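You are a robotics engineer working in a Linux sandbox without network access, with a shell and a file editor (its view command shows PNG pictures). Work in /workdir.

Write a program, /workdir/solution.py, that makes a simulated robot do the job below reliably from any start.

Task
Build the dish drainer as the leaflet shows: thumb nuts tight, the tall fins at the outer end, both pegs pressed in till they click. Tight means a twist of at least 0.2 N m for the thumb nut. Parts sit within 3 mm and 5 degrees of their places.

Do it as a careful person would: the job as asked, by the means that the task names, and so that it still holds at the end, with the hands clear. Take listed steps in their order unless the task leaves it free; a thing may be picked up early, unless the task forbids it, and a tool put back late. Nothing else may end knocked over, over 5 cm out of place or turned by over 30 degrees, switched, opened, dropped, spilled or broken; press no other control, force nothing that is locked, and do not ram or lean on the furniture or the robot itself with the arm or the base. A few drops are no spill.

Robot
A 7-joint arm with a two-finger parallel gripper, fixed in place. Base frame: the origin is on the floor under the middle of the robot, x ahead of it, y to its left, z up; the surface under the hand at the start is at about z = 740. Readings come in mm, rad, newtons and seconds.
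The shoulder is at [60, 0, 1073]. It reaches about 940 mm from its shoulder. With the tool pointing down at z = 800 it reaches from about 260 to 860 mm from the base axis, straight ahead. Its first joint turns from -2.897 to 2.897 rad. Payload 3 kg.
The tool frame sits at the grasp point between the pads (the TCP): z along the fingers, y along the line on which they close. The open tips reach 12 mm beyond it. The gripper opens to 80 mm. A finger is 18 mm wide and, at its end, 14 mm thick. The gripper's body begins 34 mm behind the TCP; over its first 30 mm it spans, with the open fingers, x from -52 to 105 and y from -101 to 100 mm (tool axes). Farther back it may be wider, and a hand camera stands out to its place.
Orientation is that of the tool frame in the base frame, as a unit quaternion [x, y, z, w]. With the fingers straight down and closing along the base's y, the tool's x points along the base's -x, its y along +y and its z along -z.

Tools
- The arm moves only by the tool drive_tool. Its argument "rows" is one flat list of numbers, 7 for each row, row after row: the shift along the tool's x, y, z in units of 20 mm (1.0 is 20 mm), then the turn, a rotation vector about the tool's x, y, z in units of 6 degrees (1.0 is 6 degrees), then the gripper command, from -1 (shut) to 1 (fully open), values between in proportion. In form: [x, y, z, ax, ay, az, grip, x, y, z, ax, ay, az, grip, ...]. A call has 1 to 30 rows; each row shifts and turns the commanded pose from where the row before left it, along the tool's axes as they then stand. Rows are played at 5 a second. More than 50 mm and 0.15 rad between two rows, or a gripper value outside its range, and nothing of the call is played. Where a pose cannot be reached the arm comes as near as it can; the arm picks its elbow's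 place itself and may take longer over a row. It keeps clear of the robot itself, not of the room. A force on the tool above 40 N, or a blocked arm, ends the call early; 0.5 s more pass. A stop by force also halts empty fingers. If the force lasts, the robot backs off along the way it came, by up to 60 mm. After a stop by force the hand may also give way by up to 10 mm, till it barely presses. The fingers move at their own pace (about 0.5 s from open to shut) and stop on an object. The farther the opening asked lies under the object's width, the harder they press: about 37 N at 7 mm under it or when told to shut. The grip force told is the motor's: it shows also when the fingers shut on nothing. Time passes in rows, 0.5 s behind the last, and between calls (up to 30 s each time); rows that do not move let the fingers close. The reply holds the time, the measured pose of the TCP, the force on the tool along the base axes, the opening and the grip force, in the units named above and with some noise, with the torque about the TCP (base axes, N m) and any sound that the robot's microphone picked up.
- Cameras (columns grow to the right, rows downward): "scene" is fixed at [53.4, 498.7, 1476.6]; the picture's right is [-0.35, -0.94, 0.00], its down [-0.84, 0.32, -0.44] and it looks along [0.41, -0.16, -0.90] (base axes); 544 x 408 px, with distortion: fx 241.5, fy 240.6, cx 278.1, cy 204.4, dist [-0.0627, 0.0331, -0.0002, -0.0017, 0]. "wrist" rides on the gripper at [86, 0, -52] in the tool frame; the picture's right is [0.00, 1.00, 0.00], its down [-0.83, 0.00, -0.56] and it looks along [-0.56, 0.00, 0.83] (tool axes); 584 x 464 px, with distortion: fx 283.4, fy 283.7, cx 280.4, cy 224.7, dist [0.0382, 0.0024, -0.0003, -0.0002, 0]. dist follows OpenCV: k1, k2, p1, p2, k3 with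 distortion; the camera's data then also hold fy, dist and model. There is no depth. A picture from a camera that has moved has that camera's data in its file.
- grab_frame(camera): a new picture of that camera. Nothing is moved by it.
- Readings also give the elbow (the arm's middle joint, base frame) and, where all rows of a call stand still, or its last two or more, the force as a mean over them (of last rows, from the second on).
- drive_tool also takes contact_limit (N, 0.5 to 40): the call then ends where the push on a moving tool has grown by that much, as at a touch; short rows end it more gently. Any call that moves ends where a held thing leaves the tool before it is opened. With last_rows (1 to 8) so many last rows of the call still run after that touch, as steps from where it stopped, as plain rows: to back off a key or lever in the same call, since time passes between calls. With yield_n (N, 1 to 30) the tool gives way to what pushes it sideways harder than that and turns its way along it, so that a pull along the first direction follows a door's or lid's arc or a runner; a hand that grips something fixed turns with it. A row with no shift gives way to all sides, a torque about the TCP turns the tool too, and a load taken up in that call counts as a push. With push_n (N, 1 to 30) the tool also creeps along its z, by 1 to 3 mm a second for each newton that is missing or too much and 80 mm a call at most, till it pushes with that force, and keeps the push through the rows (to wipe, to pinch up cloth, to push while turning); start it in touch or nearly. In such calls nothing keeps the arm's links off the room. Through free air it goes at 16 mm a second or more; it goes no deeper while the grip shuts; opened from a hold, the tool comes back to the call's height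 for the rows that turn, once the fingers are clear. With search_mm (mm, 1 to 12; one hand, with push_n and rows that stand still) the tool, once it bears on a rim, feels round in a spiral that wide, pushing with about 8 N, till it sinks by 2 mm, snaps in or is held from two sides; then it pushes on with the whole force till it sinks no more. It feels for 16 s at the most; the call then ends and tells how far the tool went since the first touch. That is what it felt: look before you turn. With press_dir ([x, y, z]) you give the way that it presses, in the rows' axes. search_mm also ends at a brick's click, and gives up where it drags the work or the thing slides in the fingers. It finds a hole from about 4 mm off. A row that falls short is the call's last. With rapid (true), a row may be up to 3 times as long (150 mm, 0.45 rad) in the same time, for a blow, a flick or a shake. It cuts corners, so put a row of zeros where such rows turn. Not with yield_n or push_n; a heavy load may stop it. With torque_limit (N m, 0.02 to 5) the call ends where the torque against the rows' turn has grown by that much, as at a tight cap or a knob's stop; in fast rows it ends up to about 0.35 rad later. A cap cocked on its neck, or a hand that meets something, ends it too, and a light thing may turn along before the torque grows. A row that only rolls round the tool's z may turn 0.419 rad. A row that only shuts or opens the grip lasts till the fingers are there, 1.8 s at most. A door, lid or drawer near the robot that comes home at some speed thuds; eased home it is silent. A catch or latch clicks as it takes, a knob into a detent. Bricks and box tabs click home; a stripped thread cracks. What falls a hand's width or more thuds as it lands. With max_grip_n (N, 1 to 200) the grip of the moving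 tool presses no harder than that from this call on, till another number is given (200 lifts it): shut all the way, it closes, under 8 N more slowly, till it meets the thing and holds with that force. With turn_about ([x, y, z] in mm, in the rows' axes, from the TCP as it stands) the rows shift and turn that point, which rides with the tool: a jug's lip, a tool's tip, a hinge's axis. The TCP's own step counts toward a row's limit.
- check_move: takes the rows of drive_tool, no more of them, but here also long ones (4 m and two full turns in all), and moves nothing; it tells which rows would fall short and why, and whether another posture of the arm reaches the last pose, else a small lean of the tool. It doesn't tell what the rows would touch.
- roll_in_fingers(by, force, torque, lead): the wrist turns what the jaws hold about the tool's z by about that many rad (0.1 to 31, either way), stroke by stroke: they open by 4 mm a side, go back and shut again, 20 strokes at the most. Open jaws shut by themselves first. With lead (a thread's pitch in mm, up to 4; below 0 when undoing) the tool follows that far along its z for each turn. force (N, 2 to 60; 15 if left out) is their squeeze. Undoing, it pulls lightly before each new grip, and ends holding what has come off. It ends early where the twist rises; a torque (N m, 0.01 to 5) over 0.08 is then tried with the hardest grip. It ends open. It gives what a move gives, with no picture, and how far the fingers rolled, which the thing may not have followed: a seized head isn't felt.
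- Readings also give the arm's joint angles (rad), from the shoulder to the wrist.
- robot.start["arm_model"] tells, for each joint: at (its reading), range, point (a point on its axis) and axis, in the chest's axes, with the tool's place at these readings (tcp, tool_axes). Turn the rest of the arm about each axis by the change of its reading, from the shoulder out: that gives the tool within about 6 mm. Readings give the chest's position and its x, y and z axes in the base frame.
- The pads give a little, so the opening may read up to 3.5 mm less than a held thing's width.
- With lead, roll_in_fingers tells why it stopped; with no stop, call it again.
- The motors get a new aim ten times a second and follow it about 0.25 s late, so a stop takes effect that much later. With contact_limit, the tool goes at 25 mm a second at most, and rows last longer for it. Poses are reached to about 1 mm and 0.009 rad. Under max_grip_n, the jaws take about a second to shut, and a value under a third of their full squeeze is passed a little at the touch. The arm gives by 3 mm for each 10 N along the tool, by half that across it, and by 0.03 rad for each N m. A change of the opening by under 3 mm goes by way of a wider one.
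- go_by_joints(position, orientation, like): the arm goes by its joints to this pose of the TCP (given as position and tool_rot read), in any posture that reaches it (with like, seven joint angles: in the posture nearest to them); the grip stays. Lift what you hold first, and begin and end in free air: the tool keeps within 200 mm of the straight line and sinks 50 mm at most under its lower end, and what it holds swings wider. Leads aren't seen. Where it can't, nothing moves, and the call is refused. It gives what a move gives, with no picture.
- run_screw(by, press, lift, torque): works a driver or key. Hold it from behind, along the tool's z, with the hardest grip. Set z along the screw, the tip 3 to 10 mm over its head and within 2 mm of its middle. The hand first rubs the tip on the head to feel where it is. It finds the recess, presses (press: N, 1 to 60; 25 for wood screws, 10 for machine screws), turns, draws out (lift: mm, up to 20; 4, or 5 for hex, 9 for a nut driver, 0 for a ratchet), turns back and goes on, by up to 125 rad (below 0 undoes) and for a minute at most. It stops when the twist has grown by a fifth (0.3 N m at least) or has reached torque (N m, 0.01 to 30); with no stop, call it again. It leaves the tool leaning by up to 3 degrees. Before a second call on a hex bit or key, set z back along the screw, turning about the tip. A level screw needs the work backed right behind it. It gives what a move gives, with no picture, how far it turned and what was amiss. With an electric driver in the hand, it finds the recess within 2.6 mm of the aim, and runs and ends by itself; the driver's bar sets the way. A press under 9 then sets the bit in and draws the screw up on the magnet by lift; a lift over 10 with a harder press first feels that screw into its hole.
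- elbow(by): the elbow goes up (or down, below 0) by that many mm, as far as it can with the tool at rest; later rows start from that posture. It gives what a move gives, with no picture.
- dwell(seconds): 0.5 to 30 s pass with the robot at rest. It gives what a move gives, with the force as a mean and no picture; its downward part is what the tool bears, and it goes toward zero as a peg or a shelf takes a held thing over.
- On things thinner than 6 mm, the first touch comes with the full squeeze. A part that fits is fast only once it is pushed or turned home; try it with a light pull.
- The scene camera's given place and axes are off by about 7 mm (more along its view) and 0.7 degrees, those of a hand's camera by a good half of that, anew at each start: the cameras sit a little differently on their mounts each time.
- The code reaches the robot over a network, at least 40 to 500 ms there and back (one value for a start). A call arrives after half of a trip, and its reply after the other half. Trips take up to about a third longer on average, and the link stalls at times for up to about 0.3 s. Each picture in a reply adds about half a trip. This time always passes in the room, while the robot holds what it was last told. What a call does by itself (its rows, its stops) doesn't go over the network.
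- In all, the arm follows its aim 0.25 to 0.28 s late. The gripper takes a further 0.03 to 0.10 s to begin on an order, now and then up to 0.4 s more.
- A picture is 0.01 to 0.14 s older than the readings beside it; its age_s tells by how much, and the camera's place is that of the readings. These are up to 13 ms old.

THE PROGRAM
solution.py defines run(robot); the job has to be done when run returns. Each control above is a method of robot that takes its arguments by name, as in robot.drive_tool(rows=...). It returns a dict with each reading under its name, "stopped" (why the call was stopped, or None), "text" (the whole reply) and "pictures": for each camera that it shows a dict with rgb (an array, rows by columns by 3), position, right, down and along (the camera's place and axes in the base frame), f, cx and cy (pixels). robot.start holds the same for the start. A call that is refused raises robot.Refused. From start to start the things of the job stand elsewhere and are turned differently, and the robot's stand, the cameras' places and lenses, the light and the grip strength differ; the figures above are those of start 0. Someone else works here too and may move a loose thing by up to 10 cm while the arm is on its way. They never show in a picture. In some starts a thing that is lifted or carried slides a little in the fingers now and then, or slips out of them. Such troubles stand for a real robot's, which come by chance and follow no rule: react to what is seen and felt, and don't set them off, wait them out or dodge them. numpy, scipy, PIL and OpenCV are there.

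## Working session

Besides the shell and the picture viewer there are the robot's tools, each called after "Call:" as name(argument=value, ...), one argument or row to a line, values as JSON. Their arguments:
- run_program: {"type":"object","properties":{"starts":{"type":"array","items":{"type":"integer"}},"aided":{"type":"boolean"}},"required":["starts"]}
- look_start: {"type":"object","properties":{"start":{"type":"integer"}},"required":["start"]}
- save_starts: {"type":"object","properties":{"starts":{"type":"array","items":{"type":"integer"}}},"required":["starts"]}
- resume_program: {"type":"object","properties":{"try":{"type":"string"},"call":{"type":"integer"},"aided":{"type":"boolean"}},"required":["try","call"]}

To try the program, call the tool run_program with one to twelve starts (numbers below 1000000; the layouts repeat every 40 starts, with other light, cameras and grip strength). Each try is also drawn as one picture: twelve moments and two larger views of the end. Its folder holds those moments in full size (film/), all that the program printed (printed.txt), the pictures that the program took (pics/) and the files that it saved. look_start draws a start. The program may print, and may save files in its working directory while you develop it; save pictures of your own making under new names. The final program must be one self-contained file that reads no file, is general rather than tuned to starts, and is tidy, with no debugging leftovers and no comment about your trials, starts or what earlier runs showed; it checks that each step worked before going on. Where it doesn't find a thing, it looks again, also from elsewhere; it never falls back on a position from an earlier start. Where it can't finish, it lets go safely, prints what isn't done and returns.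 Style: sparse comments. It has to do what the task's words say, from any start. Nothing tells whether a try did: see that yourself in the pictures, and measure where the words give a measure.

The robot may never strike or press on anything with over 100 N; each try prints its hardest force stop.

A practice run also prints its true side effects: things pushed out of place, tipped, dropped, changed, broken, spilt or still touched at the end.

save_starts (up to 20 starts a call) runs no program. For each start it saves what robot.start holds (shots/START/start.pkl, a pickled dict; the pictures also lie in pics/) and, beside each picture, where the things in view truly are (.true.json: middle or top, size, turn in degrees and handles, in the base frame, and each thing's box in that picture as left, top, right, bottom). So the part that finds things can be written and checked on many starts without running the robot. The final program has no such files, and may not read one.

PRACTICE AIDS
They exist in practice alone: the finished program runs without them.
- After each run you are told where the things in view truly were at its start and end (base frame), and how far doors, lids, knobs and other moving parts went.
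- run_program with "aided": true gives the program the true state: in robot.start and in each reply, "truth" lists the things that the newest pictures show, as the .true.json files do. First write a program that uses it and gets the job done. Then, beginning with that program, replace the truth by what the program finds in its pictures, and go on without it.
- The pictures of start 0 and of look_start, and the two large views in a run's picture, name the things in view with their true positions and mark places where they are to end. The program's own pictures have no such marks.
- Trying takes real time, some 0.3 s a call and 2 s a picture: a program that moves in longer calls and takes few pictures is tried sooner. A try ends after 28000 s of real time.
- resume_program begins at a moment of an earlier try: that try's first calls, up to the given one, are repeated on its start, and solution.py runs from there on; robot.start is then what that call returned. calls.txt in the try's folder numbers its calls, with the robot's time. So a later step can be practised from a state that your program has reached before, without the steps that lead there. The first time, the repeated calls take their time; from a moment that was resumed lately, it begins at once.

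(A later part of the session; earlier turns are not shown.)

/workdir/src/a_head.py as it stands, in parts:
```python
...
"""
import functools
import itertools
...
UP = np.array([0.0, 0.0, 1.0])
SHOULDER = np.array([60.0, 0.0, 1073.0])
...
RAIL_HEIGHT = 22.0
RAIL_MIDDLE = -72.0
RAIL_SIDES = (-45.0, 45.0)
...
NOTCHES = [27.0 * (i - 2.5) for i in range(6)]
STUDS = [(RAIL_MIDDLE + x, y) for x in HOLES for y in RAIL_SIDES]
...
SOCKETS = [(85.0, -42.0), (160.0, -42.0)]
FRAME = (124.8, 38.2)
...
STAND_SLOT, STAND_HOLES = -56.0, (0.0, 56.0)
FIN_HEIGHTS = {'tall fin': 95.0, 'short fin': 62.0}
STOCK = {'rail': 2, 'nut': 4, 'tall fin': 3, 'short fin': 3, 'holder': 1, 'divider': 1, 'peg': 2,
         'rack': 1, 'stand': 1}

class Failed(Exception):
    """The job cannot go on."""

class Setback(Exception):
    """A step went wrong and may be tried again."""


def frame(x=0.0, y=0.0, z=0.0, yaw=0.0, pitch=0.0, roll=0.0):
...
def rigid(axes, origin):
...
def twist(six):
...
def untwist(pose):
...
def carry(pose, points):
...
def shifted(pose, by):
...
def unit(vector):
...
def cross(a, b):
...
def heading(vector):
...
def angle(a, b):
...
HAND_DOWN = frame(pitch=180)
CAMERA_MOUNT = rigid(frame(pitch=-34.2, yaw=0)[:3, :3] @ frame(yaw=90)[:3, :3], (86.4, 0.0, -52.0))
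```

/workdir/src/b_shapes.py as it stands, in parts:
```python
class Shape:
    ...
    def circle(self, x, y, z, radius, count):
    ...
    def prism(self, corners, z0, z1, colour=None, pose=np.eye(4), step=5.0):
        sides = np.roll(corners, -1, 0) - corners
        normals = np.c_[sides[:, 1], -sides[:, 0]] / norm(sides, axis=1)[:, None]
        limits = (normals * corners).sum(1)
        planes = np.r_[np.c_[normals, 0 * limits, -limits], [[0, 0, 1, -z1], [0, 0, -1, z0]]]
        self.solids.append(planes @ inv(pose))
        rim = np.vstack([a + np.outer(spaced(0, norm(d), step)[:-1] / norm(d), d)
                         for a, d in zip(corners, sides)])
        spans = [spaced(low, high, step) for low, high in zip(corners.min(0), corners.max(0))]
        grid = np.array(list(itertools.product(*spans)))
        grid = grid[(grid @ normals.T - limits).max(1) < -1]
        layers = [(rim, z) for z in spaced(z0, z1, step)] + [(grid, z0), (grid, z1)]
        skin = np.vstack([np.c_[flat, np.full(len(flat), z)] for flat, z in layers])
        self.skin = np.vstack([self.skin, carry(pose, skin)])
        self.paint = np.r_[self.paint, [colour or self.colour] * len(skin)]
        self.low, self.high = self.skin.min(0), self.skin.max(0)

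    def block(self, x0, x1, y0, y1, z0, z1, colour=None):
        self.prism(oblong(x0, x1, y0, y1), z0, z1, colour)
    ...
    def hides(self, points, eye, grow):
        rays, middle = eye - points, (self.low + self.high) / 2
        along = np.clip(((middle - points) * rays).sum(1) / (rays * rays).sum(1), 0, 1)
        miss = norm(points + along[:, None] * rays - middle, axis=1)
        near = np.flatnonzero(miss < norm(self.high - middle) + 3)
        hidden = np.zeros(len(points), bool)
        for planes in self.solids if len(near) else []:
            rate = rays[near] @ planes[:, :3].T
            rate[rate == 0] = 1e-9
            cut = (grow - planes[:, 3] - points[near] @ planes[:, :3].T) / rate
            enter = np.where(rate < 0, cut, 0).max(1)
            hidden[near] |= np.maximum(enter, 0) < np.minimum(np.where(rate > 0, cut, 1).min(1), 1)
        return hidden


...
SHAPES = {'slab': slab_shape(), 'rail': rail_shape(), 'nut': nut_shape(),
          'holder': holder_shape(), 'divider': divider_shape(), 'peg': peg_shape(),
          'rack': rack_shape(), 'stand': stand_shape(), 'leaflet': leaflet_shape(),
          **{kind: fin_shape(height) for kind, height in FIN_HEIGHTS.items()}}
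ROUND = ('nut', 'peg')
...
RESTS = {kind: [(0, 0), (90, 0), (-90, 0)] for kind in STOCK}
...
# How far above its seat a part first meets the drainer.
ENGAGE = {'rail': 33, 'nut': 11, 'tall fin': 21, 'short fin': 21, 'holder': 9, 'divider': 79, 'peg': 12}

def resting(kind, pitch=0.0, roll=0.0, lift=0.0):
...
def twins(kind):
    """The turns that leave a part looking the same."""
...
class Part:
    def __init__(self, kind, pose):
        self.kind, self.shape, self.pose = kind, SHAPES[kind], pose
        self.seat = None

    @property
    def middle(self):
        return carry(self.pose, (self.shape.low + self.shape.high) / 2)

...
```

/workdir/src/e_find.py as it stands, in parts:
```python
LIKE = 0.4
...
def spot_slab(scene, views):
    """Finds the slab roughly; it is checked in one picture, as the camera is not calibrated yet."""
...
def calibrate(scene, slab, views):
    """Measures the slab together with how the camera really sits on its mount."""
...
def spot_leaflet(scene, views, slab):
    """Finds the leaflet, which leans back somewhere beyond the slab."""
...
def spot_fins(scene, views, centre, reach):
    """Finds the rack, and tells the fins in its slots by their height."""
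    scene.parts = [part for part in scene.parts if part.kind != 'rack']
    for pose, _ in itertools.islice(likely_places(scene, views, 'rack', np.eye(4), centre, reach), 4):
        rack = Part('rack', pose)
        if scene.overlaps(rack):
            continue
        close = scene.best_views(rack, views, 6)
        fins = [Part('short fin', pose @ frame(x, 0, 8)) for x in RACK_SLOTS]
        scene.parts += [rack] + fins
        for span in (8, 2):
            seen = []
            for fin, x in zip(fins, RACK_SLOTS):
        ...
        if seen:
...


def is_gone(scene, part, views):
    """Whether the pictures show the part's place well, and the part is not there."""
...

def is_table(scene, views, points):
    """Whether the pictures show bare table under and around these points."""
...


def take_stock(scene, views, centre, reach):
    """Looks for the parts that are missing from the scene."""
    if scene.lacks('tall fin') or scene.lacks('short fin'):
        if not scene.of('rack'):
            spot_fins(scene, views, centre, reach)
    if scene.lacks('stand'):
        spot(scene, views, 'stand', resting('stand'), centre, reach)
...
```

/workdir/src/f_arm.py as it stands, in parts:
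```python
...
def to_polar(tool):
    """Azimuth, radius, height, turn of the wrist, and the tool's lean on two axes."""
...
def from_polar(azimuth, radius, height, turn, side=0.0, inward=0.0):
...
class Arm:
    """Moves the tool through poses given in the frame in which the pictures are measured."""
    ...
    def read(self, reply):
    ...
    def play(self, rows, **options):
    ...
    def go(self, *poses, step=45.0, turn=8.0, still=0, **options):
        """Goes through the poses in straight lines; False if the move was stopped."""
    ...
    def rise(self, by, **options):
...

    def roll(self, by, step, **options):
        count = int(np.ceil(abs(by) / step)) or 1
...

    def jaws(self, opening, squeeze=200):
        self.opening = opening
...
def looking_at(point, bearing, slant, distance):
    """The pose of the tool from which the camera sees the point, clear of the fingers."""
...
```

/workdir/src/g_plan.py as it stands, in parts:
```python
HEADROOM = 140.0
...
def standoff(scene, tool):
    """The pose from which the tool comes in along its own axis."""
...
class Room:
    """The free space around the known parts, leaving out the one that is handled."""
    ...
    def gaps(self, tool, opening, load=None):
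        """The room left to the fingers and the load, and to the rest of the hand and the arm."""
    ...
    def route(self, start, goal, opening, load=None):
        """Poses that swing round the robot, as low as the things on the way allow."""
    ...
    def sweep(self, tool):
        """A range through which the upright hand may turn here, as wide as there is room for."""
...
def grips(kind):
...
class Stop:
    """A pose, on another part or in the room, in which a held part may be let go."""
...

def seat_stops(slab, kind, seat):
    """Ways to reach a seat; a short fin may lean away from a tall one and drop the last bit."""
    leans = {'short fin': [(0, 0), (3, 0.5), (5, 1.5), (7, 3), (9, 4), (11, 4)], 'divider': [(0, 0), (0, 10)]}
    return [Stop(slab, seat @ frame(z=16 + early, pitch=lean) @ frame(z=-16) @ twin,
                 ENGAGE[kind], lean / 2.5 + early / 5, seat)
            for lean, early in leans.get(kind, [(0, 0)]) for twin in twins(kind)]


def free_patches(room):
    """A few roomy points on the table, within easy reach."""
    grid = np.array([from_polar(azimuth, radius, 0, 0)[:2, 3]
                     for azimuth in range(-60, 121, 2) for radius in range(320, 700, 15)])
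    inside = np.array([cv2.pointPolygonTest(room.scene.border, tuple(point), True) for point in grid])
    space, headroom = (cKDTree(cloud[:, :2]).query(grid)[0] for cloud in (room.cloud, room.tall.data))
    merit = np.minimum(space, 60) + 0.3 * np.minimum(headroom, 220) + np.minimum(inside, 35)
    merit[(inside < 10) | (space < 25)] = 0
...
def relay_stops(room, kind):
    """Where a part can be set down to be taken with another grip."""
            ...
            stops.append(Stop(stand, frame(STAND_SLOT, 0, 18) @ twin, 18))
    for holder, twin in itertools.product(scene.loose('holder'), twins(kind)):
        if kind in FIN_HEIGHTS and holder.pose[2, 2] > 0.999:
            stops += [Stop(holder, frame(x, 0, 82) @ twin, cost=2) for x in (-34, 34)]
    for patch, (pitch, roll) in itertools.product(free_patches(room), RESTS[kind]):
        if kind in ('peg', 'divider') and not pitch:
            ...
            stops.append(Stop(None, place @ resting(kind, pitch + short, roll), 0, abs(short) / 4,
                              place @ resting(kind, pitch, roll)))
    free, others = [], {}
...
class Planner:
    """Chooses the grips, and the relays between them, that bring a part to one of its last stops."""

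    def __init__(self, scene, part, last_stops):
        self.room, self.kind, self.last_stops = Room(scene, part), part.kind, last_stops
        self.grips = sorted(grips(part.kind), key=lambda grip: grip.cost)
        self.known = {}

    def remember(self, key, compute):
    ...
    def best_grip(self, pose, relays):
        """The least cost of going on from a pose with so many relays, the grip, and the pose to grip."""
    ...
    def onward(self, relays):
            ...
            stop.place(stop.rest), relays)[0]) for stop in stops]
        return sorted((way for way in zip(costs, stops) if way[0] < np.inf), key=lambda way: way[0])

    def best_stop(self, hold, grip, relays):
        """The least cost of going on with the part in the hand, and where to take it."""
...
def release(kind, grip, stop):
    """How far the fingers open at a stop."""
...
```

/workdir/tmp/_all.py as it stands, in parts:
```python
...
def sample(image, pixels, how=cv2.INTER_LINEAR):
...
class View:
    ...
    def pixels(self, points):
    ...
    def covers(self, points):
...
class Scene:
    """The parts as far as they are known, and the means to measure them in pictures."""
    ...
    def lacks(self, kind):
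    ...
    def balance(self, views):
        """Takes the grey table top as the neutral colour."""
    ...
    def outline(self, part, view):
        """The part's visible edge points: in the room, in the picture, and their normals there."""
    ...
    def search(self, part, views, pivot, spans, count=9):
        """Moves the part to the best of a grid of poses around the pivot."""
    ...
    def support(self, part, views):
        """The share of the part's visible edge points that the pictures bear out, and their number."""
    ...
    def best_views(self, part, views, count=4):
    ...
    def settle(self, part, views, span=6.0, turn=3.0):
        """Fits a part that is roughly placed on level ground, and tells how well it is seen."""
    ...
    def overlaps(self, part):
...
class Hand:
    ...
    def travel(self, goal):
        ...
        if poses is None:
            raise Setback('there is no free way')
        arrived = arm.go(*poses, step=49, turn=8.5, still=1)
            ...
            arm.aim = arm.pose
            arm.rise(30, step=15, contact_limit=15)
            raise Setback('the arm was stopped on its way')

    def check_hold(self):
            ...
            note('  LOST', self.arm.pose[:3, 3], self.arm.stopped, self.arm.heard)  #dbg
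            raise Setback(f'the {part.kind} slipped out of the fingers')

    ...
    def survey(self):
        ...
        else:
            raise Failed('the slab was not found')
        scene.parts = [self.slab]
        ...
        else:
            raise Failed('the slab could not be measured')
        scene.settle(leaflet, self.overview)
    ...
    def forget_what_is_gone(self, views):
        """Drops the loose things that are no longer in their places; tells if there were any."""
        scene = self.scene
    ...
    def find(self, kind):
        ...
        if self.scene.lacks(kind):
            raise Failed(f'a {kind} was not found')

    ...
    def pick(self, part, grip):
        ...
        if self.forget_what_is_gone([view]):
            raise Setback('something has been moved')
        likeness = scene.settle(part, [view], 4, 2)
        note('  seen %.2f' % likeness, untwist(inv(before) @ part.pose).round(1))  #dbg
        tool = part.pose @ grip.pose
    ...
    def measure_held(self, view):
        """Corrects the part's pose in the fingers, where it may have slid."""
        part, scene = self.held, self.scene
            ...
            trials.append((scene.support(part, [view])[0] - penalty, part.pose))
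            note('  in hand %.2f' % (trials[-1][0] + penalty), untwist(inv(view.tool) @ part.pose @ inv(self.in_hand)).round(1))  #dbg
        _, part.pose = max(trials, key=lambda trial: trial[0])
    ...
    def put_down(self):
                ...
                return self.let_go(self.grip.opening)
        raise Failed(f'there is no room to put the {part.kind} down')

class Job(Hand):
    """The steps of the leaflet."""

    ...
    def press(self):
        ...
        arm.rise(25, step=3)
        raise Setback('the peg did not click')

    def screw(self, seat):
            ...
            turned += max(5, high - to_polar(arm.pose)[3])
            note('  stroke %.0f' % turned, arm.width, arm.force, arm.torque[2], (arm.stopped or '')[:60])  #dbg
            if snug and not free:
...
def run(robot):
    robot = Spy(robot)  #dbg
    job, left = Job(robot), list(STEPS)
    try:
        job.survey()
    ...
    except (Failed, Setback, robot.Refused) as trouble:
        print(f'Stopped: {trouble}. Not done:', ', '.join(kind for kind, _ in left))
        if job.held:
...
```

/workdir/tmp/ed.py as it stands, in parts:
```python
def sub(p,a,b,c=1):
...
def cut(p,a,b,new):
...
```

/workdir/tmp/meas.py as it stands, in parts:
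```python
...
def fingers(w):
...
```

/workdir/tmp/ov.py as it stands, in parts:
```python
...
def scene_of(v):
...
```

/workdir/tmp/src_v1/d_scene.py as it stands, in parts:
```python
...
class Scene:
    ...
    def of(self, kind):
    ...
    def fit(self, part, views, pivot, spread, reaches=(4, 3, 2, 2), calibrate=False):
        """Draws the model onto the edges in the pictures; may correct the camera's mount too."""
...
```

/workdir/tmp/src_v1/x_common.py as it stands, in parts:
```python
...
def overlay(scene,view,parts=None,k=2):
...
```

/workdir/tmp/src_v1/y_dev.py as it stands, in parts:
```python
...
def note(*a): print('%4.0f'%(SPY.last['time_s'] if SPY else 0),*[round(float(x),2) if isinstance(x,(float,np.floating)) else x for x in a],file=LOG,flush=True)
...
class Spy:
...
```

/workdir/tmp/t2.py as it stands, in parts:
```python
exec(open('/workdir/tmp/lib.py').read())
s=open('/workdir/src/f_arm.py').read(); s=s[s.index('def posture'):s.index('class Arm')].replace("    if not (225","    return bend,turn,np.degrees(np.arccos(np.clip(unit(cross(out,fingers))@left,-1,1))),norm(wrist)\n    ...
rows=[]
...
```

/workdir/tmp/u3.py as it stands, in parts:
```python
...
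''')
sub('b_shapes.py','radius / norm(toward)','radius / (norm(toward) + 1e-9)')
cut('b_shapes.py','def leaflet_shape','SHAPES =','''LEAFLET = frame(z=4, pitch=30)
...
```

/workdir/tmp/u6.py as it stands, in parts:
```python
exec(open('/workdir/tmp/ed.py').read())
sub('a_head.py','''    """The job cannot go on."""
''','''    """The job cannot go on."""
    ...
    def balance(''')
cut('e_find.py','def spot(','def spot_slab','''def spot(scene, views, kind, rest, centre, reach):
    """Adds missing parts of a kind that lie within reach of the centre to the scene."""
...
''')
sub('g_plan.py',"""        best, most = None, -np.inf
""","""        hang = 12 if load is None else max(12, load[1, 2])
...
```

```bash
cd /workdir; cat > src/ee_fallen.py <<'E'


class Clues:
    """The edges and the colour in some pictures that the known parts do not account for."""

    def __init__(self, scene, views, colour):
        self.views, self.cameras, self.maps = views, [], []
        for view in views:
            camera = inv(view.tool @ scene.mount)
            free = view.free(scene.mount)
            edges, fresh = free.copy(), np.ones_like(free)
            for part in scene.parts:
                for pixel in scene.outline(part, view)[1]:
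                    cv2.circle(edges, tuple(map(round, pixel)), 3, 0, -1)
                skin = carry(camera, part.skin)
                skin = skin[view.covers(skin)]
                if len(skin) and (part.shape.colour == colour or part.kind == 'leaflet'):
                    cv2.fillConvexPoly(fresh, cv2.convexHull(view.pixels(skin).astype(np.int32)), 0.7)
            shade = (scene.shade(view.rgb, colour) * fresh - 0.5) * free
            self.maps.append(np.dstack([view.field * edges[..., None], shade]).astype(np.float32))
            self.cameras.append(camera.astype(np.float32))

    def match(self, poses, marks, blur):
        """How well the marks of a part (points, and directions for those on edges) fit in each pose."""
        points, tangents = (np.float32(array).T for array in marks)
        on_edge, merit = tangents.any(0), np.zeros(len(poses))
        for view, camera, image in zip(self.views, self.cameras, self.maps):
            image = cv2.GaussianBlur(image, (0, 0), blur) * np.float32([np.hypot(blur, 1.8) / 2] * 2 + [1])
            for first in range(0, len(poses), 2000):
                local = camera @ np.float32(poses[first:first + 2000])
                at, way = local[:, :3, :3] @ points + local[:, :3, 3:], local[:, :3, :3] @ tangents
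                found = sample(image, view.pixels(at.transpose(0, 2, 1)))
                dx, dy = (way[:, i] - at[:, i] * way[:, 2] / np.maximum(at[:, 2], 1) for i in (0, 1))
                edge = (found[..., 0] * (dy * dy - dx * dx) - found[..., 1] * 2 * dx * dy) / (dx * dx + dy * dy + 0.1)
                merit[first:first + 2000] += (np.minimum(edge[:, on_edge], 0.8).mean(1)
                                              + 0.5 * found[:, ~on_edge, 2].mean(1))
        return merit / len(self.views)


def marks_of(shape, rest, random):
    """Some edge points with their directions, and some surface points, that show from above."""
    eye = carry(inv(rest), 5000 * UP)
    marks = []
    for (points, tangents), count in ((shape.edges(eye), 44), ((shape.skin, 0 * shape.skin), 14)):
        seen = ~shape.hides(points + 1.5 * unit(eye), eye, -0.3) & (abs(tangents @ rest[2, :3]) < 0.9)
        marks.append(random.permutation(np.c_[points, tangents][seen])[:count])
    points, tangents = np.hsplit(np.vstack(marks), 2)
    return points, tangents


def twists(sixes):
    poses = np.tile(np.eye(4), (len(sixes), 1, 1))
    poses[:, :3, :3] = Rotation.from_rotvec(sixes[:, 3:], degrees=True).as_matrix()
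    poses[:, :3, 3] = sixes[:, :3]
    return poses


def scatter(scene, shape, rest, centre, reach, random):
    """Random poses around the centre in which a part lies on the table or on other things."""
    count = int(np.clip(3 * reach ** 2, 12000, 120000))
    lean = random.normal(0, 18, (count, 2)) * (random.random((count, 1)) < 0.6)
    place = centre[:2] + random.uniform(-reach, reach, (count, 2))
    poses = (twists(np.c_[place, np.zeros((count, 3)), random.uniform(0, 360, count)])
             @ twists(np.c_[np.zeros((count, 3)), lean, np.zeros(count)]) @ rest)
    ground = np.full((400, 400), scene.table)

    def cells(points):
        return tuple(np.moveaxis(((points[..., :2] - centre[:2]) / 5 + 200).astype(int).clip(0, 399), -1, 0))

    for part in scene.parts:
        np.maximum.at(ground, cells(part.skin), part.skin[:, 2])
    points = random.permutation(shape.skin)[:40] @ poses[:, :3, :3].transpose(0, 2, 1) + poses[:, None, :3, 3]
    lifts = np.sort(ground[cells(points)] - points[..., 2], axis=1)
    poses[:, 2, 3] += lifts[np.arange(count), random.choice([-1, -1, -3, -10], count)].clip(
        scene.table - points[..., 2].min(1))
    return poses


def unlike(poses, merit, shape, count):
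    """The best poses, at most one of each bunch of similar ones."""
    order = np.argsort(-merit)[:50 * count]
    middles = poses[order, :3, :3] @ (shape.low + shape.high) / 2 + poses[order, :3, 3]
    keys = np.c_[middles[:, :2] / 16, 1.4 * poses[order, :3, 2]].round()
    return poses[order[np.sort(np.unique(keys, axis=0, return_index=True)[1])[:count]]]


def climb(clues, poses, shape, marks, random):
    """Improves each pose by ever smaller random changes; returns the poses and their merits."""
    middle = frame(*(shape.low + shape.high) / 2)
    levers = [norm(np.cross(marks[0] - middle[:3, 3], axis), axis=1).mean() for axis in np.eye(3)]
    scale = np.r_[1, 1, 1, np.minimum(np.degrees(1 / np.array(levers)), 3)]
    for size in np.geomspace(5, 0.7, 16):
        changes = random.normal(0, size, (len(poses), 28, 6)) * (random.random((len(poses), 28, 6)) < 0.5)
        changes[:, 0] = 0
        moves = middle @ twists(changes.reshape(-1, 6) * scale) @ inv(middle)
        trials = np.repeat(poses, 28, axis=0) @ moves
        merit = clues.match(trials, marks, size).reshape(-1, 28)
        poses = trials[28 * np.arange(len(poses)) + merit.argmax(1)]
    return poses, merit.max(1)


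def straighten(scene, part):
    """Levels a part that all but lies flat, and turns a round one so that its y axis is level."""
    axis = part.pose[:3, 2]
    if part.kind in ROUND:
        level = unit(cross(UP, axis + 1e-6))
        part.pose = rigid(np.c_[cross(level, axis), level, axis], part.pose[:3, 3])
    up = part.pose[2, :3] * (abs(part.pose[2, :3]) == abs(part.pose[2, :3]).max())
    up = part.pose[:3, :3] @ unit(up)
    pivot = frame(*part.middle)
    pose = pivot @ twist(np.r_[0, 0, 0, unit(cross(up, UP)) * angle(up, UP)]) @ inv(pivot) @ part.pose
    skin = carry(pose, part.shape.skin)
    if norm(skin - part.skin, axis=1).max() < 1.8:
        height = skin[:, 2].min() - scene.table
        part.pose = shifted(pose, -height * (height < 2.5) * UP)


def spot_fallen(scene, views, kind, centre, reach):
    """The best match for a part that may lie anyhow, and how well it is seen."""
    shape, random = SHAPES[kind], np.random.default_rng(len(views) + reach)
    clues = Clues(scene, views, shape.colour)
    best, most = (None, 0.0), 0.0
    for pitch, roll in RESTS[kind]:
        if min(pitch, roll) < 0:
            continue
        rest = resting(kind, pitch, roll)
        marks = marks_of(shape, rest, random)
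        poses = scatter(scene, shape, rest, centre, reach, random)
        poses = unlike(poses, clues.match(poses, marks, 5.0), shape, 100)
        for pose in unlike(*climb(clues, poses, shape, marks, random), shape, 5):
            part = Part(kind, pose)
            scene.fit(part, views, frame(*part.middle), (4, 4, 4, 6, 6, 6), (5, 4, 3, 2, 2))
            if part.skin[:, 2].min() < scene.table - 4 or scene.overlaps(part):
                continue
            likeness = scene.likeness(part, views)
            merit = likeness * (0.3 + clues.match(part.pose[None], marks, 1.5)[0])
            note('   guess', kind, pitch, roll, part.middle.round(), part.pose[2, :3].round(2) * 10, '%.2f %.2f' % (likeness, merit)) if 'V' in globals() else 0  #dbg
            if merit > most:
                best, most = (part, likeness), merit
    if best[0]:
        straighten(scene, best[0])
        note('  fallen', kind, best[0].middle.round(), 'up', best[0].pose[2, :3].round(2) * 10, '%.2f %.2f' % (best[1], most))  #dbg
    return best
E
git mv 2>/dev/null; mv src/ee_fallen.py src/e_later.py
cat > src/h_job.py <<'E'


STEPS = ([('rail', frame(RAIL_MIDDLE, y)) for y in RAIL_SIDES]
         + [('nut', frame(x, y, RAIL_HEIGHT)) for x, y in STUDS]
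         + [('tall fin', frame(RAIL_MIDDLE + x, 0, 1.5)) for x in NOTCHES[:3]]
         + [('short fin', frame(RAIL_MIDDLE + x, 0, 1.5)) for x in NOTCHES[3:]]
         + [('holder', frame(*FRAME)), ('divider', frame(*FRAME, 3.3))]
         + [('peg', frame(x, y, -12)) for x, y in SOCKETS])
THREAD_PITCH = 1.0
TIGHT = 0.28
TAPS = [0.6 * np.sqrt(i) * np.array([np.cos(2.4 * i), np.sin(2.4 * i), 0]) for i in range(1, 13)]


class Scout:
    """Travelling and looking: keeps the scene up to date."""

    def __init__(self, robot):
        self.arm, self.scene = Arm(robot), Scene()
        self.slab = self.held = self.grip = self.in_hand = None
        self.last_seen = {}

    def travel(self, goal):
        arm, load = self.arm, self.held and (self.in_hand, self.held.shape)
        poses = Room(self.scene, self.held).route(arm.aim, goal, max(arm.opening, arm.width), load)
        if poses is None:
            raise Setback('there is no free way')
        arrived = arm.go(*poses, step=49, turn=8.5, still=1)
        self.check_hold()
        if not arrived or norm((arm.pose - goal)[:3, 3]) > 12:
            note('  travel', arm.stopped, (arm.pose - goal)[:3, 3])  #dbg
            arm.aim = arm.pose
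            arm.rise(30, step=15, contact_limit=15)
            raise Setback('the arm was stopped on its way')

    def check_hold(self):
        arm = self.arm
        if self.held and (arm.width < 0.3 * self.grip.width or 'left the tool' in (arm.stopped or '')):
            part, self.held = self.held, None
            note('  LOST', arm.pose[:3, 3], arm.stopped, arm.heard)  #dbg
            part.pose = arm.pose @ self.in_hand
            self.forget(part)
            arm.aim = arm.pose
            arm.rise(max(20, self.scene.table + HEADROOM + 12 - arm.pose[2, 3]), step=20)
            raise Setback(f'the {part.kind} slipped out of the fingers')

    def forget(self, part):
        self.scene.parts.remove(part)
        self.last_seen[part.kind] = np.r_[part.middle[:2], self.scene.table + 20]

    def look(self):
        view = self.arm.look()
        if self.held:
            self.held.pose = view.tool @ self.in_hand
        return view

    def look_from(self, poses, count=9):
        views, room = [], Room(self.scene, self.held)
        if not self.held:
            self.arm.opening = 80
        for pose in poses:
            if len(views) < count and min(room.gaps(pose, 80)) > 20:
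                with contextlib.suppress(Setback):
                    self.travel(pose)
                    views.append(self.look())
        return views

    def look_over(self, point, distance=310):
        ways = ((-55, 30), (0, 12), (55, 30), (0, 48), (25, 52), (-25, 52), (110, 30))
        return self.look_from([looking_at(point, heading(point - SHOULDER) + turn, slant, distance + further)
                               for further in (0, 70) for turn, slant in ways], 3)

    def survey(self):
        scene, views = self.scene, []
        bearings = sorted(range(-45, 100, 28), reverse=bool(to_polar(self.arm.aim)[0] > 25))
        for radius, lean in ((440, 10), (520, -5), (380, 0)):
            views += self.look_from([from_polar(b, radius, 1090, 0, 0, lean) for b in bearings])
            scene.balance(views)
            self.slab = spot_slab(scene, views)
            if self.slab:
                break
            bearings.reverse()
        else:
            raise Failed('the slab was not found')
        scene.parts = [self.slab]
        leaflet = spot_leaflet(scene, views, self.slab)
        scene.parts.append(leaflet)
        top = self.slab.pose[:3, 3]
        for ways in (((-70, 29, 280), (0, 6, 270), (0, 52, 270), (70, 29, 280)),
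                     ((100, 25, 320), (35, 45, 300), (-35, 15, 300), (-100, 25, 320))):
            views += self.look_from([looking_at(top, heading(top - SHOULDER) + turn, *way)
                                     for turn, *way in ways])
            if calibrate(scene, self.slab, views) > 0.75:
                break
        else:
            raise Failed('the slab could not be measured')
        scene.settle(leaflet, views)
        note('mount', untwist(inv(CAMERA_MOUNT) @ scene.mount), 'table', scene.table, len(views))  #dbg
        take_stock(scene, views, top, 620)
        self.find_all()
        scene.border = cv2.convexHull(np.float32(np.vstack([part.skin[:, :2] for part in scene.parts])))

    def forget_what_is_gone(self, views):
        """Drops the loose things that are no longer in their places; tells if there were any."""
        scene = self.scene
        gone = [part for part in scene.parts if part.kind in ENGAGE and part.seat is None
                and part is not self.held and is_gone(scene, part, views)]
        for tray in scene.of('rack') + scene.of('stand'):
            load = [part for part in scene.parts if part.kind in ENGAGE and part.seat is None
                    and (abs(carry(inv(tray.pose), part.middle)) < tray.shape.high)[:2].all()]
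            if set(load) & set(gone) and is_gone(scene, tray, views):
                gone = list(dict.fromkeys(gone + load + [tray]))
        for part in gone:
            note('  GONE', part.kind, part.middle)  #dbg
            self.forget(part)
        return bool(gone)

    def find_fallen(self, kind, views, place):
        """Searches the pictures for a part that may lie anyhow, and makes sure from close by."""
        scene = self.scene
        guess, likeness = spot_fallen(scene, views, kind, place, 190)
        if likeness < 0.3:
            return False
        scene.parts.append(guess)
        close = self.look_over(guess.middle, 190 + 0.3 * norm(guess.shape.high - guess.shape.low))
        scene.parts.remove(guess)
        part, likeness = spot_fallen(scene, close or views, kind, guess.middle, 40)
        if likeness > LIKE:
            part.stray = True
            scene.parts.append(part)
        return likeness > LIKE

    def find_all(self):
        """Looks from ever more places until all things are accounted for."""
        scene, middle = self.scene, to_polar(self.slab.pose)[0]
        places = [from_polar(middle + turn, radius, scene.table, 0)[:3, 3] for radius, turn in
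                  ((700, 25), (700, 0), (720, -25), (680, -45), (400, -40), (350, 0), (400, 40), (650, 50))]
        for kind in filter(scene.lacks, STOCK):
            last = [self.last_seen[kind]] if kind in self.last_seen else []
            nearest = sorted(places, key=lambda place: norm(place - last[0])) if last else places
            for place in last + nearest + last:
                views = self.look_over(place)
                if not views:
                    continue
                self.forget_what_is_gone(views)
                if last and kind in ENGAGE:
                    while scene.lacks(kind) and self.find_fallen(kind, views, place):
                        pass
                else:
                    take_stock(scene, views, place, 280)
                if not scene.lacks(kind):
                    break
            else:
                raise Failed(f'a {kind} was not found')

    def measure(self, base, view):
        """Corrects the pose of the slab, or of another part on which something is set down."""
        scene, before = self.scene, base.pose
        scene.fit(base, [view], before, np.array([0.4, 0.4, 0.02, 0.01, 0.01, 0.15]) * (1 if base is self.slab else 5))
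        share, count = scene.support(base, [view])
        note('  ' + base.kind, untwist(inv(before) @ base.pose).round(1)[[0, 1, 5]], '%.2f %d' % (share, count))  #dbg
        if base is self.slab:
            if share < 0.6 and count > 30:
                self.relocate_slab()
            self.follow_slab()

    def follow_slab(self):
        for part in self.scene.parts:
            if part.seat is not None:
                part.pose = self.slab.pose @ part.seat

    def relocate_slab(self):
        scene, slab = self.scene, self.slab
        views = self.look_over(slab.middle + 30 * UP, 380)
        others, scene.parts = scene.parts, []
        rough = spot_slab(scene, views)
        scene.parts = others
        trials = []
        for pose in [slab.pose] + ([rough.pose] if rough else []):
            for span, turn in ((12, 4), (2, 1)):
                slab.pose = pose
                self.follow_slab()
                likeness, pose = scene.settle(slab, views, span, turn), slab.pose
            trials.append((likeness, pose))
        likeness, slab.pose = max(trials, key=lambda trial: trial[0])
        self.follow_slab()
        note('  WARN slab relocated', slab.middle, '%.2f' % likeness)  #dbg
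        if likeness < 0.55:
            raise Failed('the slab was lost')
        raise Setback('the slab has moved')


class Hand(Scout):
    """Picking parts up and setting them down."""

    def pick(self, part, grip):
        arm, scene = self.arm, self.scene
        tool = part.pose @ grip.approach
        note('pick', part.kind, part.middle, 'w', grip.width, 'at', grip.pose[:3, 3].round(), 'tool', to_polar(tool)[3:].round(), 'cost %.0f' % grip.cost)  #dbg
        arm.opening = max(grip.opening, 56)
        self.travel(standoff(scene, tool))
        view = self.look()
        before = part.pose  #dbg
        if self.forget_what_is_gone([view]):
            raise Setback('something has been moved')
        likeness = scene.settle(part, [view], 4, 2)
        note('  seen %.2f' % likeness, untwist(inv(before) @ part.pose).round(1))  #dbg
        tool = part.pose @ grip.approach
        arm.opening = grip.opening
        arrived = arm.go(tool @ frame(z=-36), step=18) and arm.go(tool, step=4, contact_limit=6)
        arrived = arrived or norm((arm.pose - tool)[:3, 3]) < 3
        if arrived:
            arm.jaws(0)
        note('  width', arm.width, arm.force, untwist(inv(tool) @ arm.pose).round(1), arm.stopped)  #dbg
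        if arrived and abs(arm.width - grip.width + 0.5) < 2.4 and arm.width > 1:
            offset = untwist(inv(arm.pose) @ tool) * (1, 0, 1, 0, 1, 0)
            self.held, self.grip, self.in_hand = part, grip, twist(offset) @ inv(grip.pose)
            free = arm.rise(28, step=7, **({'contact_limit': 12} if part.stray else {}))
            self.check_hold()
            if free:
                arm.rise(30, step=15)
                return self.check_hold()
            arm.go(tool, step=4, contact_limit=12)
        self.let_go(grip.opening)
        self.forget(part)
        self.spoilt[grip] += 4
        raise Setback(f'the {part.kind} could not be picked up')

    def let_go(self, opening):
        arm = self.arm
        arm.jaws(opening)
        self.held = None
        arm.go(arm.aim @ frame(z=-24), step=6)
        arm.go(arm.aim @ frame(z=-40), step=20, still=1)

    def measure_held(self, view):
        """Corrects the part's pose in the fingers, where it may have slid."""
        part, scene = self.held, self.scene
        trials = []
        for spans, spread, penalty in ((np.zeros(6), (0.4, 0.15, 0.4, 0.2, 0.6, 0.2), 0),
                                       ((10, 0, 12, 0, 14, 0), (2, 0.15, 2, 0.2, 3, 0.2), 0.1)):
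            part.pose = view.tool @ self.in_hand
            scene.search(part, [view], view.tool, spans, 21)
            scene.fit(part, [view], view.tool, spread, (4, 3, 2, 2))
            trials.append((scene.support(part, [view])[0] - penalty, part.pose))
            note('  in hand %.2f' % (trials[-1][0] + penalty), untwist(inv(view.tool) @ part.pose @ inv(self.in_hand)).round(1))  #dbg
        _, part.pose = max(trials, key=lambda trial: trial[0])
        self.in_hand = inv(view.tool) @ part.pose

    def tool_for(self, stop, height=0.0):
        return shifted(stop.place(stop.pose) @ inv(self.in_hand), height * UP)

    def height_over(self, stop):
        return self.arm.pose[2, 3] - self.tool_for(stop)[2, 3]

    def is_down(self, stop):
        self.check_hold()
        note('  down', (self.arm.pose - self.tool_for(stop))[:3, 3].round(1), self.arm.force, (self.arm.stopped or '')[8:40])  #dbg
        return self.height_over(stop) < (2.0 if 0 < stop.engage < 8 else 3.5)

    def lower(self, stop):
        self.arm.rise(-self.height_over(stop) - 2.5, step=2 if stop.engage > 8 else 1.2, contact_limit=5)
        return self.is_down(stop)

    def tap_around(self, stop, scale):
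        """Tries places around the aim; dragging a long part over the rim would turn it in the fingers."""
        error = self.height_over(stop) - stop.engage
        if self.held.kind == 'peg' and abs(error) > 1.8:
            # The picture fixes the tip but for its distance, which the touch now tells.
            ray = self.arm.pose[:3, :3] @ (self.in_hand - self.scene.mount)[:3, 3]
            self.in_hand = shifted(self.in_hand, -error / ray[2] * ray @ self.arm.pose[:3, :3])
            note('  WARN tip', error)  #dbg
        for offset in TAPS:
            self.arm.rise(4, step=4)
            self.arm.go(shifted(self.tool_for(stop, self.height_over(stop)), scale * offset))
            if self.lower(stop):
                return True
        return False

    def feel_around(self, stop):
        down = [float(value) for value in -self.arm.aim[2, :3]]
        self.arm.play([np.zeros(6)] * 5, push_n=8, search_mm=3, press_dir=down)
        note('  search')  #dbg
        return self.is_down(stop)

    def slide_in(self, stop):
        """Lowers the held part at a stop, feeling for the opening if it catches."""
        arm, kind = self.arm, self.held.kind
        for scale in (1.0, 1.4, 1.8):
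            self.travel(self.tool_for(stop, stop.engage + 28))
            view = self.look()
            self.measure_held(view)
            if stop.base:
                self.measure(stop.base, view)
            for height in (14, 8, 4):
                arm.go(self.tool_for(stop, stop.engage + height), step=6, turn=2)
                self.check_hold()
            if self.lower(stop) or self.lower(stop):
                return
            if stop.engage and (self.tap_around(stop, scale) if kind in ('peg', 'divider')
                                else self.feel_around(stop)):
                return
            arm.rise(stop.engage + 20 - self.height_over(stop), step=5)
            self.check_hold()
        raise Setback(f'the {kind} did not go in')

    def press(self):
        arm = self.arm
        arm.heard = ''
        for _ in range(16):
            arm.rise(-1.3, step=0.7)
            note('  press', arm.force[2], arm.heard)  #dbg
            if 'snap' in arm.heard or 'click' in arm.heard:
                return
            self.check_hold()
            if arm.force[2] > 26:
                break
        arm.rise(30, step=3)
        raise Setback('the peg did not click')

    def set_down(self, stop):
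        part = self.held
        note('  to', stop.base and stop.base.kind, stop.place(stop.pose)[:3, 3].round(), 'up', stop.pose[2, :3].round(1), 'tool', to_polar(self.tool_for(stop))[3:].round())  #dbg
        self.slide_in(stop)
        if stop.final and part.kind == 'peg':
            self.press()
        self.let_go(release(part.kind, self.grip, stop))
        part.pose, part.stray = stop.place(stop.rest), True
        if stop.base is None and stop.rest is not stop.pose:
            self.forget(part)

    def put_aside(self):
        """Sets the held part down anywhere, best where it stands upright."""
        part = self.held
        stops = relay_stops(Room(self.scene, part), part.kind)
        for stop in stops:
            stop.cost += 10 * (1 - stop.rest[2, 2])
        _, stop = Planner(self.scene, part, stops).best_stop(inv(self.in_hand), self.grip, 0)
        if stop is None:
            raise Failed(f'there is no room to put the {part.kind} down')
        self.set_down(stop)

    def bring(self, parts, stops):
        """Takes one of the parts to one of the stops or a relay further; returns the part if it is there."""
        planners = [Planner(self.scene, part, stops, self.spoilt) for part in parts]
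        for relays in range(4):
            options = [(*planner.best_grip(part.pose, relays), part, planner)
                       for part, planner in zip(parts, planners)]
            _, grip, pose, part, planner = min(options, key=lambda option: option[0])
            if grip:
                part.pose = pose
                stop = planner.best_stop(grip.pose, grip, relays)[1]
                note('plan', relays) if relays else 0  #dbg
                self.pick(part, grip)
                self.set_down(stop)
                return None if relays else part
        raise NoWay(f'no way was found to pick up the {parts[0].kind}')


class Job(Hand):
    """The steps of the leaflet."""

    def open_steps(self):
        return [(kind, seat) for kind, seat in STEPS if not any(part.seat is seat for part in self.scene.parts)]

    def move_holder(self, fin):
        """Brings the holder to where a fin that lies flat can be stood up on its rim."""
        scene, stops = self.scene, []
        holder, = scene.of('holder')
        home = holder.pose
        for stop in relay_stops(Room(scene, holder), 'holder'):
            if stop.pose[2, 2] > 0.99:
                holder.pose = stop.pose
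                planner = Planner(scene, fin, rim_stops(holder, fin.kind))
                stop.cost = min(grip.cost + planner.best_stop(grip.pose, grip, 0)[0]
                                for grip in planner.grips if grip.width > 60)
                stops.append(stop)
        holder.pose = home
        note('move holder', sorted(round(min(s.cost, 99)) for s in stops)[:5])  #dbg
        self.bring([holder], stops)

    def screw(self, nut):
        """Runs a nut down its stud stroke by stroke, then twists it until it resists enough."""
        arm = self.arm
        stud = to_polar(nut.pose @ frame(z=16.5) @ HAND_DOWN)[:3]
        low, high = Room(self.scene, nut).sweep(from_polar(*stud, 0))
        start, turned, snug = from_polar(*stud, high), 0.0, False
        arm.opening = 36
        self.travel(shifted(start, 45 * UP))
        for height in (25, 12):
            arm.go(shifted(start, height * UP), step=10)
        arm.go(start, step=3, contact_limit=6)
        note('  sweep', low, high, (arm.pose - start)[:3, 3], arm.stopped)  #dbg
        for _ in range(int(3200 / (high - low)) + 6):
            arm.jaws(0, 200 if snug else 9)
            if abs(arm.width - 24.8) > 2.5:
                break
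            if snug:
                for _ in range(int(min(high - low, 60) / 3)):
                    arm.roll(3, 3, still=2)
                    note('   twist', arm.torque[2])  #dbg
                    if arm.torque[2] > TIGHT:
                        return self.let_go(34)
                snug = arm.torque[2] > 0.08
            else:
                sink = THREAD_PITCH * (high - low) / 360 + (turned < 300)
                snug = not arm.roll(high - low, 20, sink, torque_limit=0.1)
            turned += high - to_polar(arm.pose)[3]
            note('  stroke %.0f' % turned, arm.width, arm.force, arm.torque[2], (arm.stopped or '')[8:50])  #dbg
            arm.jaws(34)
            arm.roll(to_polar(arm.aim)[3] - high, 23.9)
            arm.go(start)
        self.let_go(36)
        self.forget(nut)
        raise Setback('a nut did not get tight')

    def is_seated(self, part, views):
        scene, seat = self.scene, self.slab.pose @ part.seat
        scene.fit(part, views, seat, (1, 1, 1, 0.3, 3 if part.kind in FIN_HEIGHTS else 0.3, 0.3), (6, 4, 3, 2))
        shift, turn = norm(part.middle - carry(seat, part.shape.middle)), norm(untwist(inv(seat) @ part.pose)[3:])
        likeness = scene.likeness(part, views)
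        note('  sits', part.kind, untwist(inv(seat) @ part.pose).round(1), '%.2f' % likeness)  #dbg
        part.pose = seat
        return shift < 2.7 and turn < 4.5 and likeness > 0.35

    def check(self, part, views):
        """Makes sure that a part is in its seat, if in doubt from close by; else its step is open again."""
        if self.is_seated(part, views):
            return True
        views = self.look_over(part.middle, 230)
        self.scene.settle(self.slab, views, 1, 0.3)
        self.follow_slab()
        if self.is_seated(part, views):
            return True
        note('  WARN not seated', part.kind)  #dbg
        self.forget(part)
        return False

    def attempt(self, kind, seat):
        if self.held:
            self.put_aside()
        self.find_all()
        loose = self.scene.loose(kind)
        parts = [part for part in loose if part.stray] or loose
        try:
            part = self.bring(parts, seat_stops(self.slab, kind, seat))
        except NoWay:
            if kind not in FIN_HEIGHTS or not self.scene.loose('holder') or self.scene.of('holder')[0].stray:
                raise
            return self.move_holder(parts[0])
        if part:
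            part.seat = seat
            if kind == 'nut':
                self.screw(part)
            view = self.look()
            with contextlib.suppress(Setback):
                self.measure(self.slab, view)
            self.check(part, [view])

    def install(self, kind, seat):
        for _ in range(12):
            try:
                self.attempt(kind, seat)
            except Setback as setback:
                print(f'Trying again: {setback}.')
                note('  SETBACK', setback)  #dbg
            if any(part.seat is seat for part in self.scene.parts):
                return
        raise Failed(f'the {kind} could not be put in its place')

    def inspect(self):
        """Looks the drainer over once more for parts that have been pushed out of place."""
        views = [view for x in (-60, 120) for view in self.look_over(carry(self.slab.pose, (x, 0, 45)))]
        self.scene.settle(self.slab, views, 2, 1)
        self.follow_slab()
        for part in list(self.scene.parts):
            if part.seat is not None and part.kind not in ('rail', 'nut', 'peg'):
                self.check(part, self.scene.best_views(part, views, 3))

    def give_up(self):
        with contextlib.suppress(Failed, Setback):
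            if self.held:
                self.put_aside()
        if self.held:
            self.arm.rise(self.scene.table - self.arm.pose[2, 3], step=4, contact_limit=4)
            self.let_go(self.grip.opening)


def run(robot):
    robot = Spy(robot)  #dbg
    job = Job(robot)
    try:
        job.survey()
        for _ in range(3):
            for kind, seat in job.open_steps():
                job.install(kind, seat)
            job.inspect()
            if not job.open_steps():
                print('The drainer is built.')
                return
    except (Failed, robot.Refused) as trouble:
        print(f'Stopped: {trouble}.')
        job.give_up()
    print('Not done:', ', '.join(kind for kind, _ in job.open_steps()))
E
cat > tmp/e8.py <<'E'
exec(open('/workdir/tmp/ed.py').read())
sub('a_head.py',"import functools","import collections\nimport contextlib\nimport functools")
sub('a_head.py',"class Setback(",'class NoWay(Failed):\n    """No grip leads from where a part lies to where it should go."""\n\n\nclass Setback(')
sub('a_head.py',"STOCK = {'rail': 2, 'nut': 4, 'tall fin': 3, 'short fin': 3, 'holder': 1, 'divider': 1, 'peg': 2,\n         'rack': 1, 'stand': 1}","STOCK = {'rack': 1, 'stand': 1, 'rail': 2, 'nut': 4, 'tall fin': 3, 'short fin': 3, 'holder': 1,\n         'divider': 1, 'peg': 2}")
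sub('b_shapes.py',"        self.seat = None\n","        self.seat, self.stray = None, False\n")
sub('b_shapes.py',"        self.low, self.high = self.skin.min(0), self.skin.max(0)\n","        self.low, self.high = self.skin.min(0), self.skin.max(0)\n        self.middle = (self.low + self.high) / 2\n")
sub('b_shapes.py',"rays, middle = eye - points, (self.low + self.high) / 2","rays, middle = eye - points, self.middle")
sub('b_shapes.py',"carry(self.pose, (self.shape.low + self.shape.high) / 2)","carry(self.pose, self.shape.middle)")
sub('b_shapes.py',"'peg': 12}","'peg': 11.4}")
sub('e_later.py',"@ (shape.low + shape.high) / 2 +","@ shape.middle +")
sub('e_later.py',"frame(*(shape.low + shape.high) / 2)","frame(*shape.middle)")
sub('e_find.py',"""    if scene.lacks('tall fin') or scene.lacks('short fin'):
        if not scene.of('rack'):
            spot_fins(scene, views, centre, reach)
""","""    if scene.lacks('rack'):
        spot_fins(scene, views, centre, reach)
""")
sub('e_find.py',"    scene.parts = [part for part in scene.parts if part.kind != 'rack']\n","")
cut('e_find.py',"def is_table","def take_stock","")
cut('f_arm.py',"    def roll(","    def jaws",'''    def roll(self, by, step, sink=0.0, still=0, **options):
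        count = int(np.ceil(abs(by) / step)) or 1
        self.aim = self.aim @ frame(z=sink, yaw=by)
        row = np.array([0, 0, sink / 20, 0, 0, by / 6]) / count
        return self.play([row] * count + [np.zeros(6)] * still, **options)

''')
cut('g_plan.py',"def seat_stops","def free_patches",'''def seat_stops(slab, kind, seat):
    """Ways to reach a seat, by the lean of the part and the height at which sliding in ends."""
    ways = {'nut': [(0, 5.7)], 'peg': [(0, 5.4)], 'divider': [(0, 0), (0, 10)],
            'short fin': [(0, 0), (3, 0.5), (5, 1.5), (7, 3), (9, 4), (11, 4)]}.get(kind, [(0, 0)])
    return [Stop(slab, seat @ frame(z=16 + height, pitch=lean) @ frame(z=-16) @ twin,
                 ENGAGE[kind] - height, rank, seat)
            for rank, (lean, height) in enumerate(ways) for twin in twins(kind)]


def rim_stops(holder, kind):
    """A fin that is held by its foot can be stood up across the holder's rim."""
    return [Stop(holder, frame(x, 0, 82) @ twin) for x in (-34, 34) for twin in twins(kind)]


''')
sub('g_plan.py',"""    for holder, twin in itertools.product(scene.loose('holder'), twins(kind)):
        if kind in FIN_HEIGHTS and holder.pose[2, 2] > 0.999:
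            stops += [Stop(holder, frame(x, 0, 82) @ twin, cost=2) for x in (-34, 34)]
""","""    for holder in scene.loose('holder'):
        if kind in FIN_HEIGHTS and holder.pose[2, 2] > 0.999:
            stops += rim_stops(holder, kind)
""")
sub('g_plan.py',"""                              place @ resting(kind, pitch, roll)))""","""                              place @ resting(kind, pitch, roll) if short else None))""")
sub('g_plan.py',"""    def __init__(self, scene, part, last_stops):
        self.room, self.kind, self.last_stops = Room(scene, part), part.kind, last_stops
        self.grips = sorted(grips(part.kind), key=lambda grip: grip.cost)
        self.known = {}
""","""    def __init__(self, scene, part, last_stops):
        self.room, self.kind, self.known = Room(scene, part), part.kind, {}
        self.last_stops = sorted(last_stops, key=lambda stop: stop.cost)
        self.grips = sorted(scene.grips(part.kind), key=lambda grip: grip.cost)
""".replace('scene.grips','grips'))
sub('h_job.py',"self.spoilt[grip] += 4","grip.cost += 3")
sub('h_job.py',", stops, self.spoilt)",", stops)")
sub('h_job.py',"    robot = Spy(robot)  #dbg\n","    robot = Spy(robot)  #dbg\n    grips.cache_clear()\n")
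sub('a_head.py',"import collections\n","")
E
python3 tmp/e8.py; python3 build.py dev; export OMP_NUM_THREADS=1; cat > tmp/t4.py <<'E'
__name__='x'; exec(open('/workdir/tmp/ov.py').read()); V=1
kind=sys.argv[1]; vs=[load(f) for f in sys.argv[2:]]; sc=scene_of(vs[0]); sc.tint=vs[0].o['tint']
c=np.mean([(v.tool@sc.mount@frame(z=310))[:3,3] for v in vs],0); t=time.time()
p,l=spot_fallen(sc,vs,kind,c,190); print(time.time()-t)
cv2.imwrite('tmp/o1.png',np.hstack([cv2.resize(overlay(sc,v,[p]),None,fx=.5,fy=.5,interpolation=cv2.INTER_AREA) for v in vs]))
E
python3 tmp/t4.py rail runs/019_start55/p004[357].pkl | sort -k12 | tail -30;  python3 tmp/t4.py 'short fin' runs/019_start46/p044[357].pkl; python3 tmp/t4.py rail runs/019_start49/p003[024].pkl | tail -2
```

```text
9.903963088989258
   guess rail 90 0 [405.  43. 832.] [-6.6 -0.2 -7.6] 0.11 0.07
   guess rail 90 0 [413.  42. 853.] [-9.3  0.3 -3.6] 0.21 0.13
   guess rail 90 0 [453. -20. 858.] [-9.8  1.4  1.2] 0.36 0.21
   guess rail 0 90 [514.  69. 752.] [-0.   1.2  9.9] 0.45 0.38
   guess rail 180 0 [495.  81. 752.] [-0.  -1.1 -9.9] 0.51 0.47
   guess rail 0 90 [505.  75. 751.] [-0.   1.1  9.9] 0.56 0.49
   guess rail 0 0 [505.  75. 751.] [-0.   1.1  9.9] 0.56 0.54
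   guess rail 0 0 [505.  76. 770.] [0.  9.9 1.1] 0.58 0.61
   guess rail 0 0 [509.  71. 752.] [  0.  -10.   -0.6] 0.61 0.63
   guess rail 180 0 [505.  75. 752.] [-0.  -1.1 -9.9] 0.66 0.64
   guess rail 180 0 [505.  75. 752.] [ 0.   1.1 -9.9] 0.65 0.64
   guess rail 0 0 [504.  75. 752.] [-0.  10.  -0.6] 0.66 0.67
   guess rail 0 0 [504.  75. 752.] [  0.  -10.   -0.6] 0.67 0.70
   guess rail 0 90 [482.  89. 752.] [ 0.  10.   0.5] 0.71 0.62
   guess rail 180 0 [482.  89. 752.] [ -0.  -10.    0.5] 0.71 0.74
   guess rail 0 90 [528.  60. 752.] [ 0.  10.   0.5] 0.73 0.65
   guess rail 0 90 [505.  75. 751.] [ 0. 10.  0.] 0.86 0.90
   guess rail 180 0 [505.  75. 751.] [ -0. -10.   0.] 0.86 0.97
  fallen rail [505.  75. 751.] up [ -0. -10.   0.] 0.86 0.97
   guess short fin 90 0 [263. 749. 765.] [-9.5 -3.1 -0.4] 0.88 0.77
   guess short fin 90 0 [254. 744. 769.] [-9.6 -2.7 -0.9] 0.46 0.34
   guess short fin 90 0 [244. 734. 780.] [-9.4 -3.1 -1. ] 0.44 0.31
  fallen short fin [263. 749. 765.] up [-9.5 -3.1 -0.4] 0.88 0.77
4.648615598678589
  fallen rail [356. 383. 756.] up [  0.3 -10.   -0.5] 0.93 1.02
11.255914211273193
```

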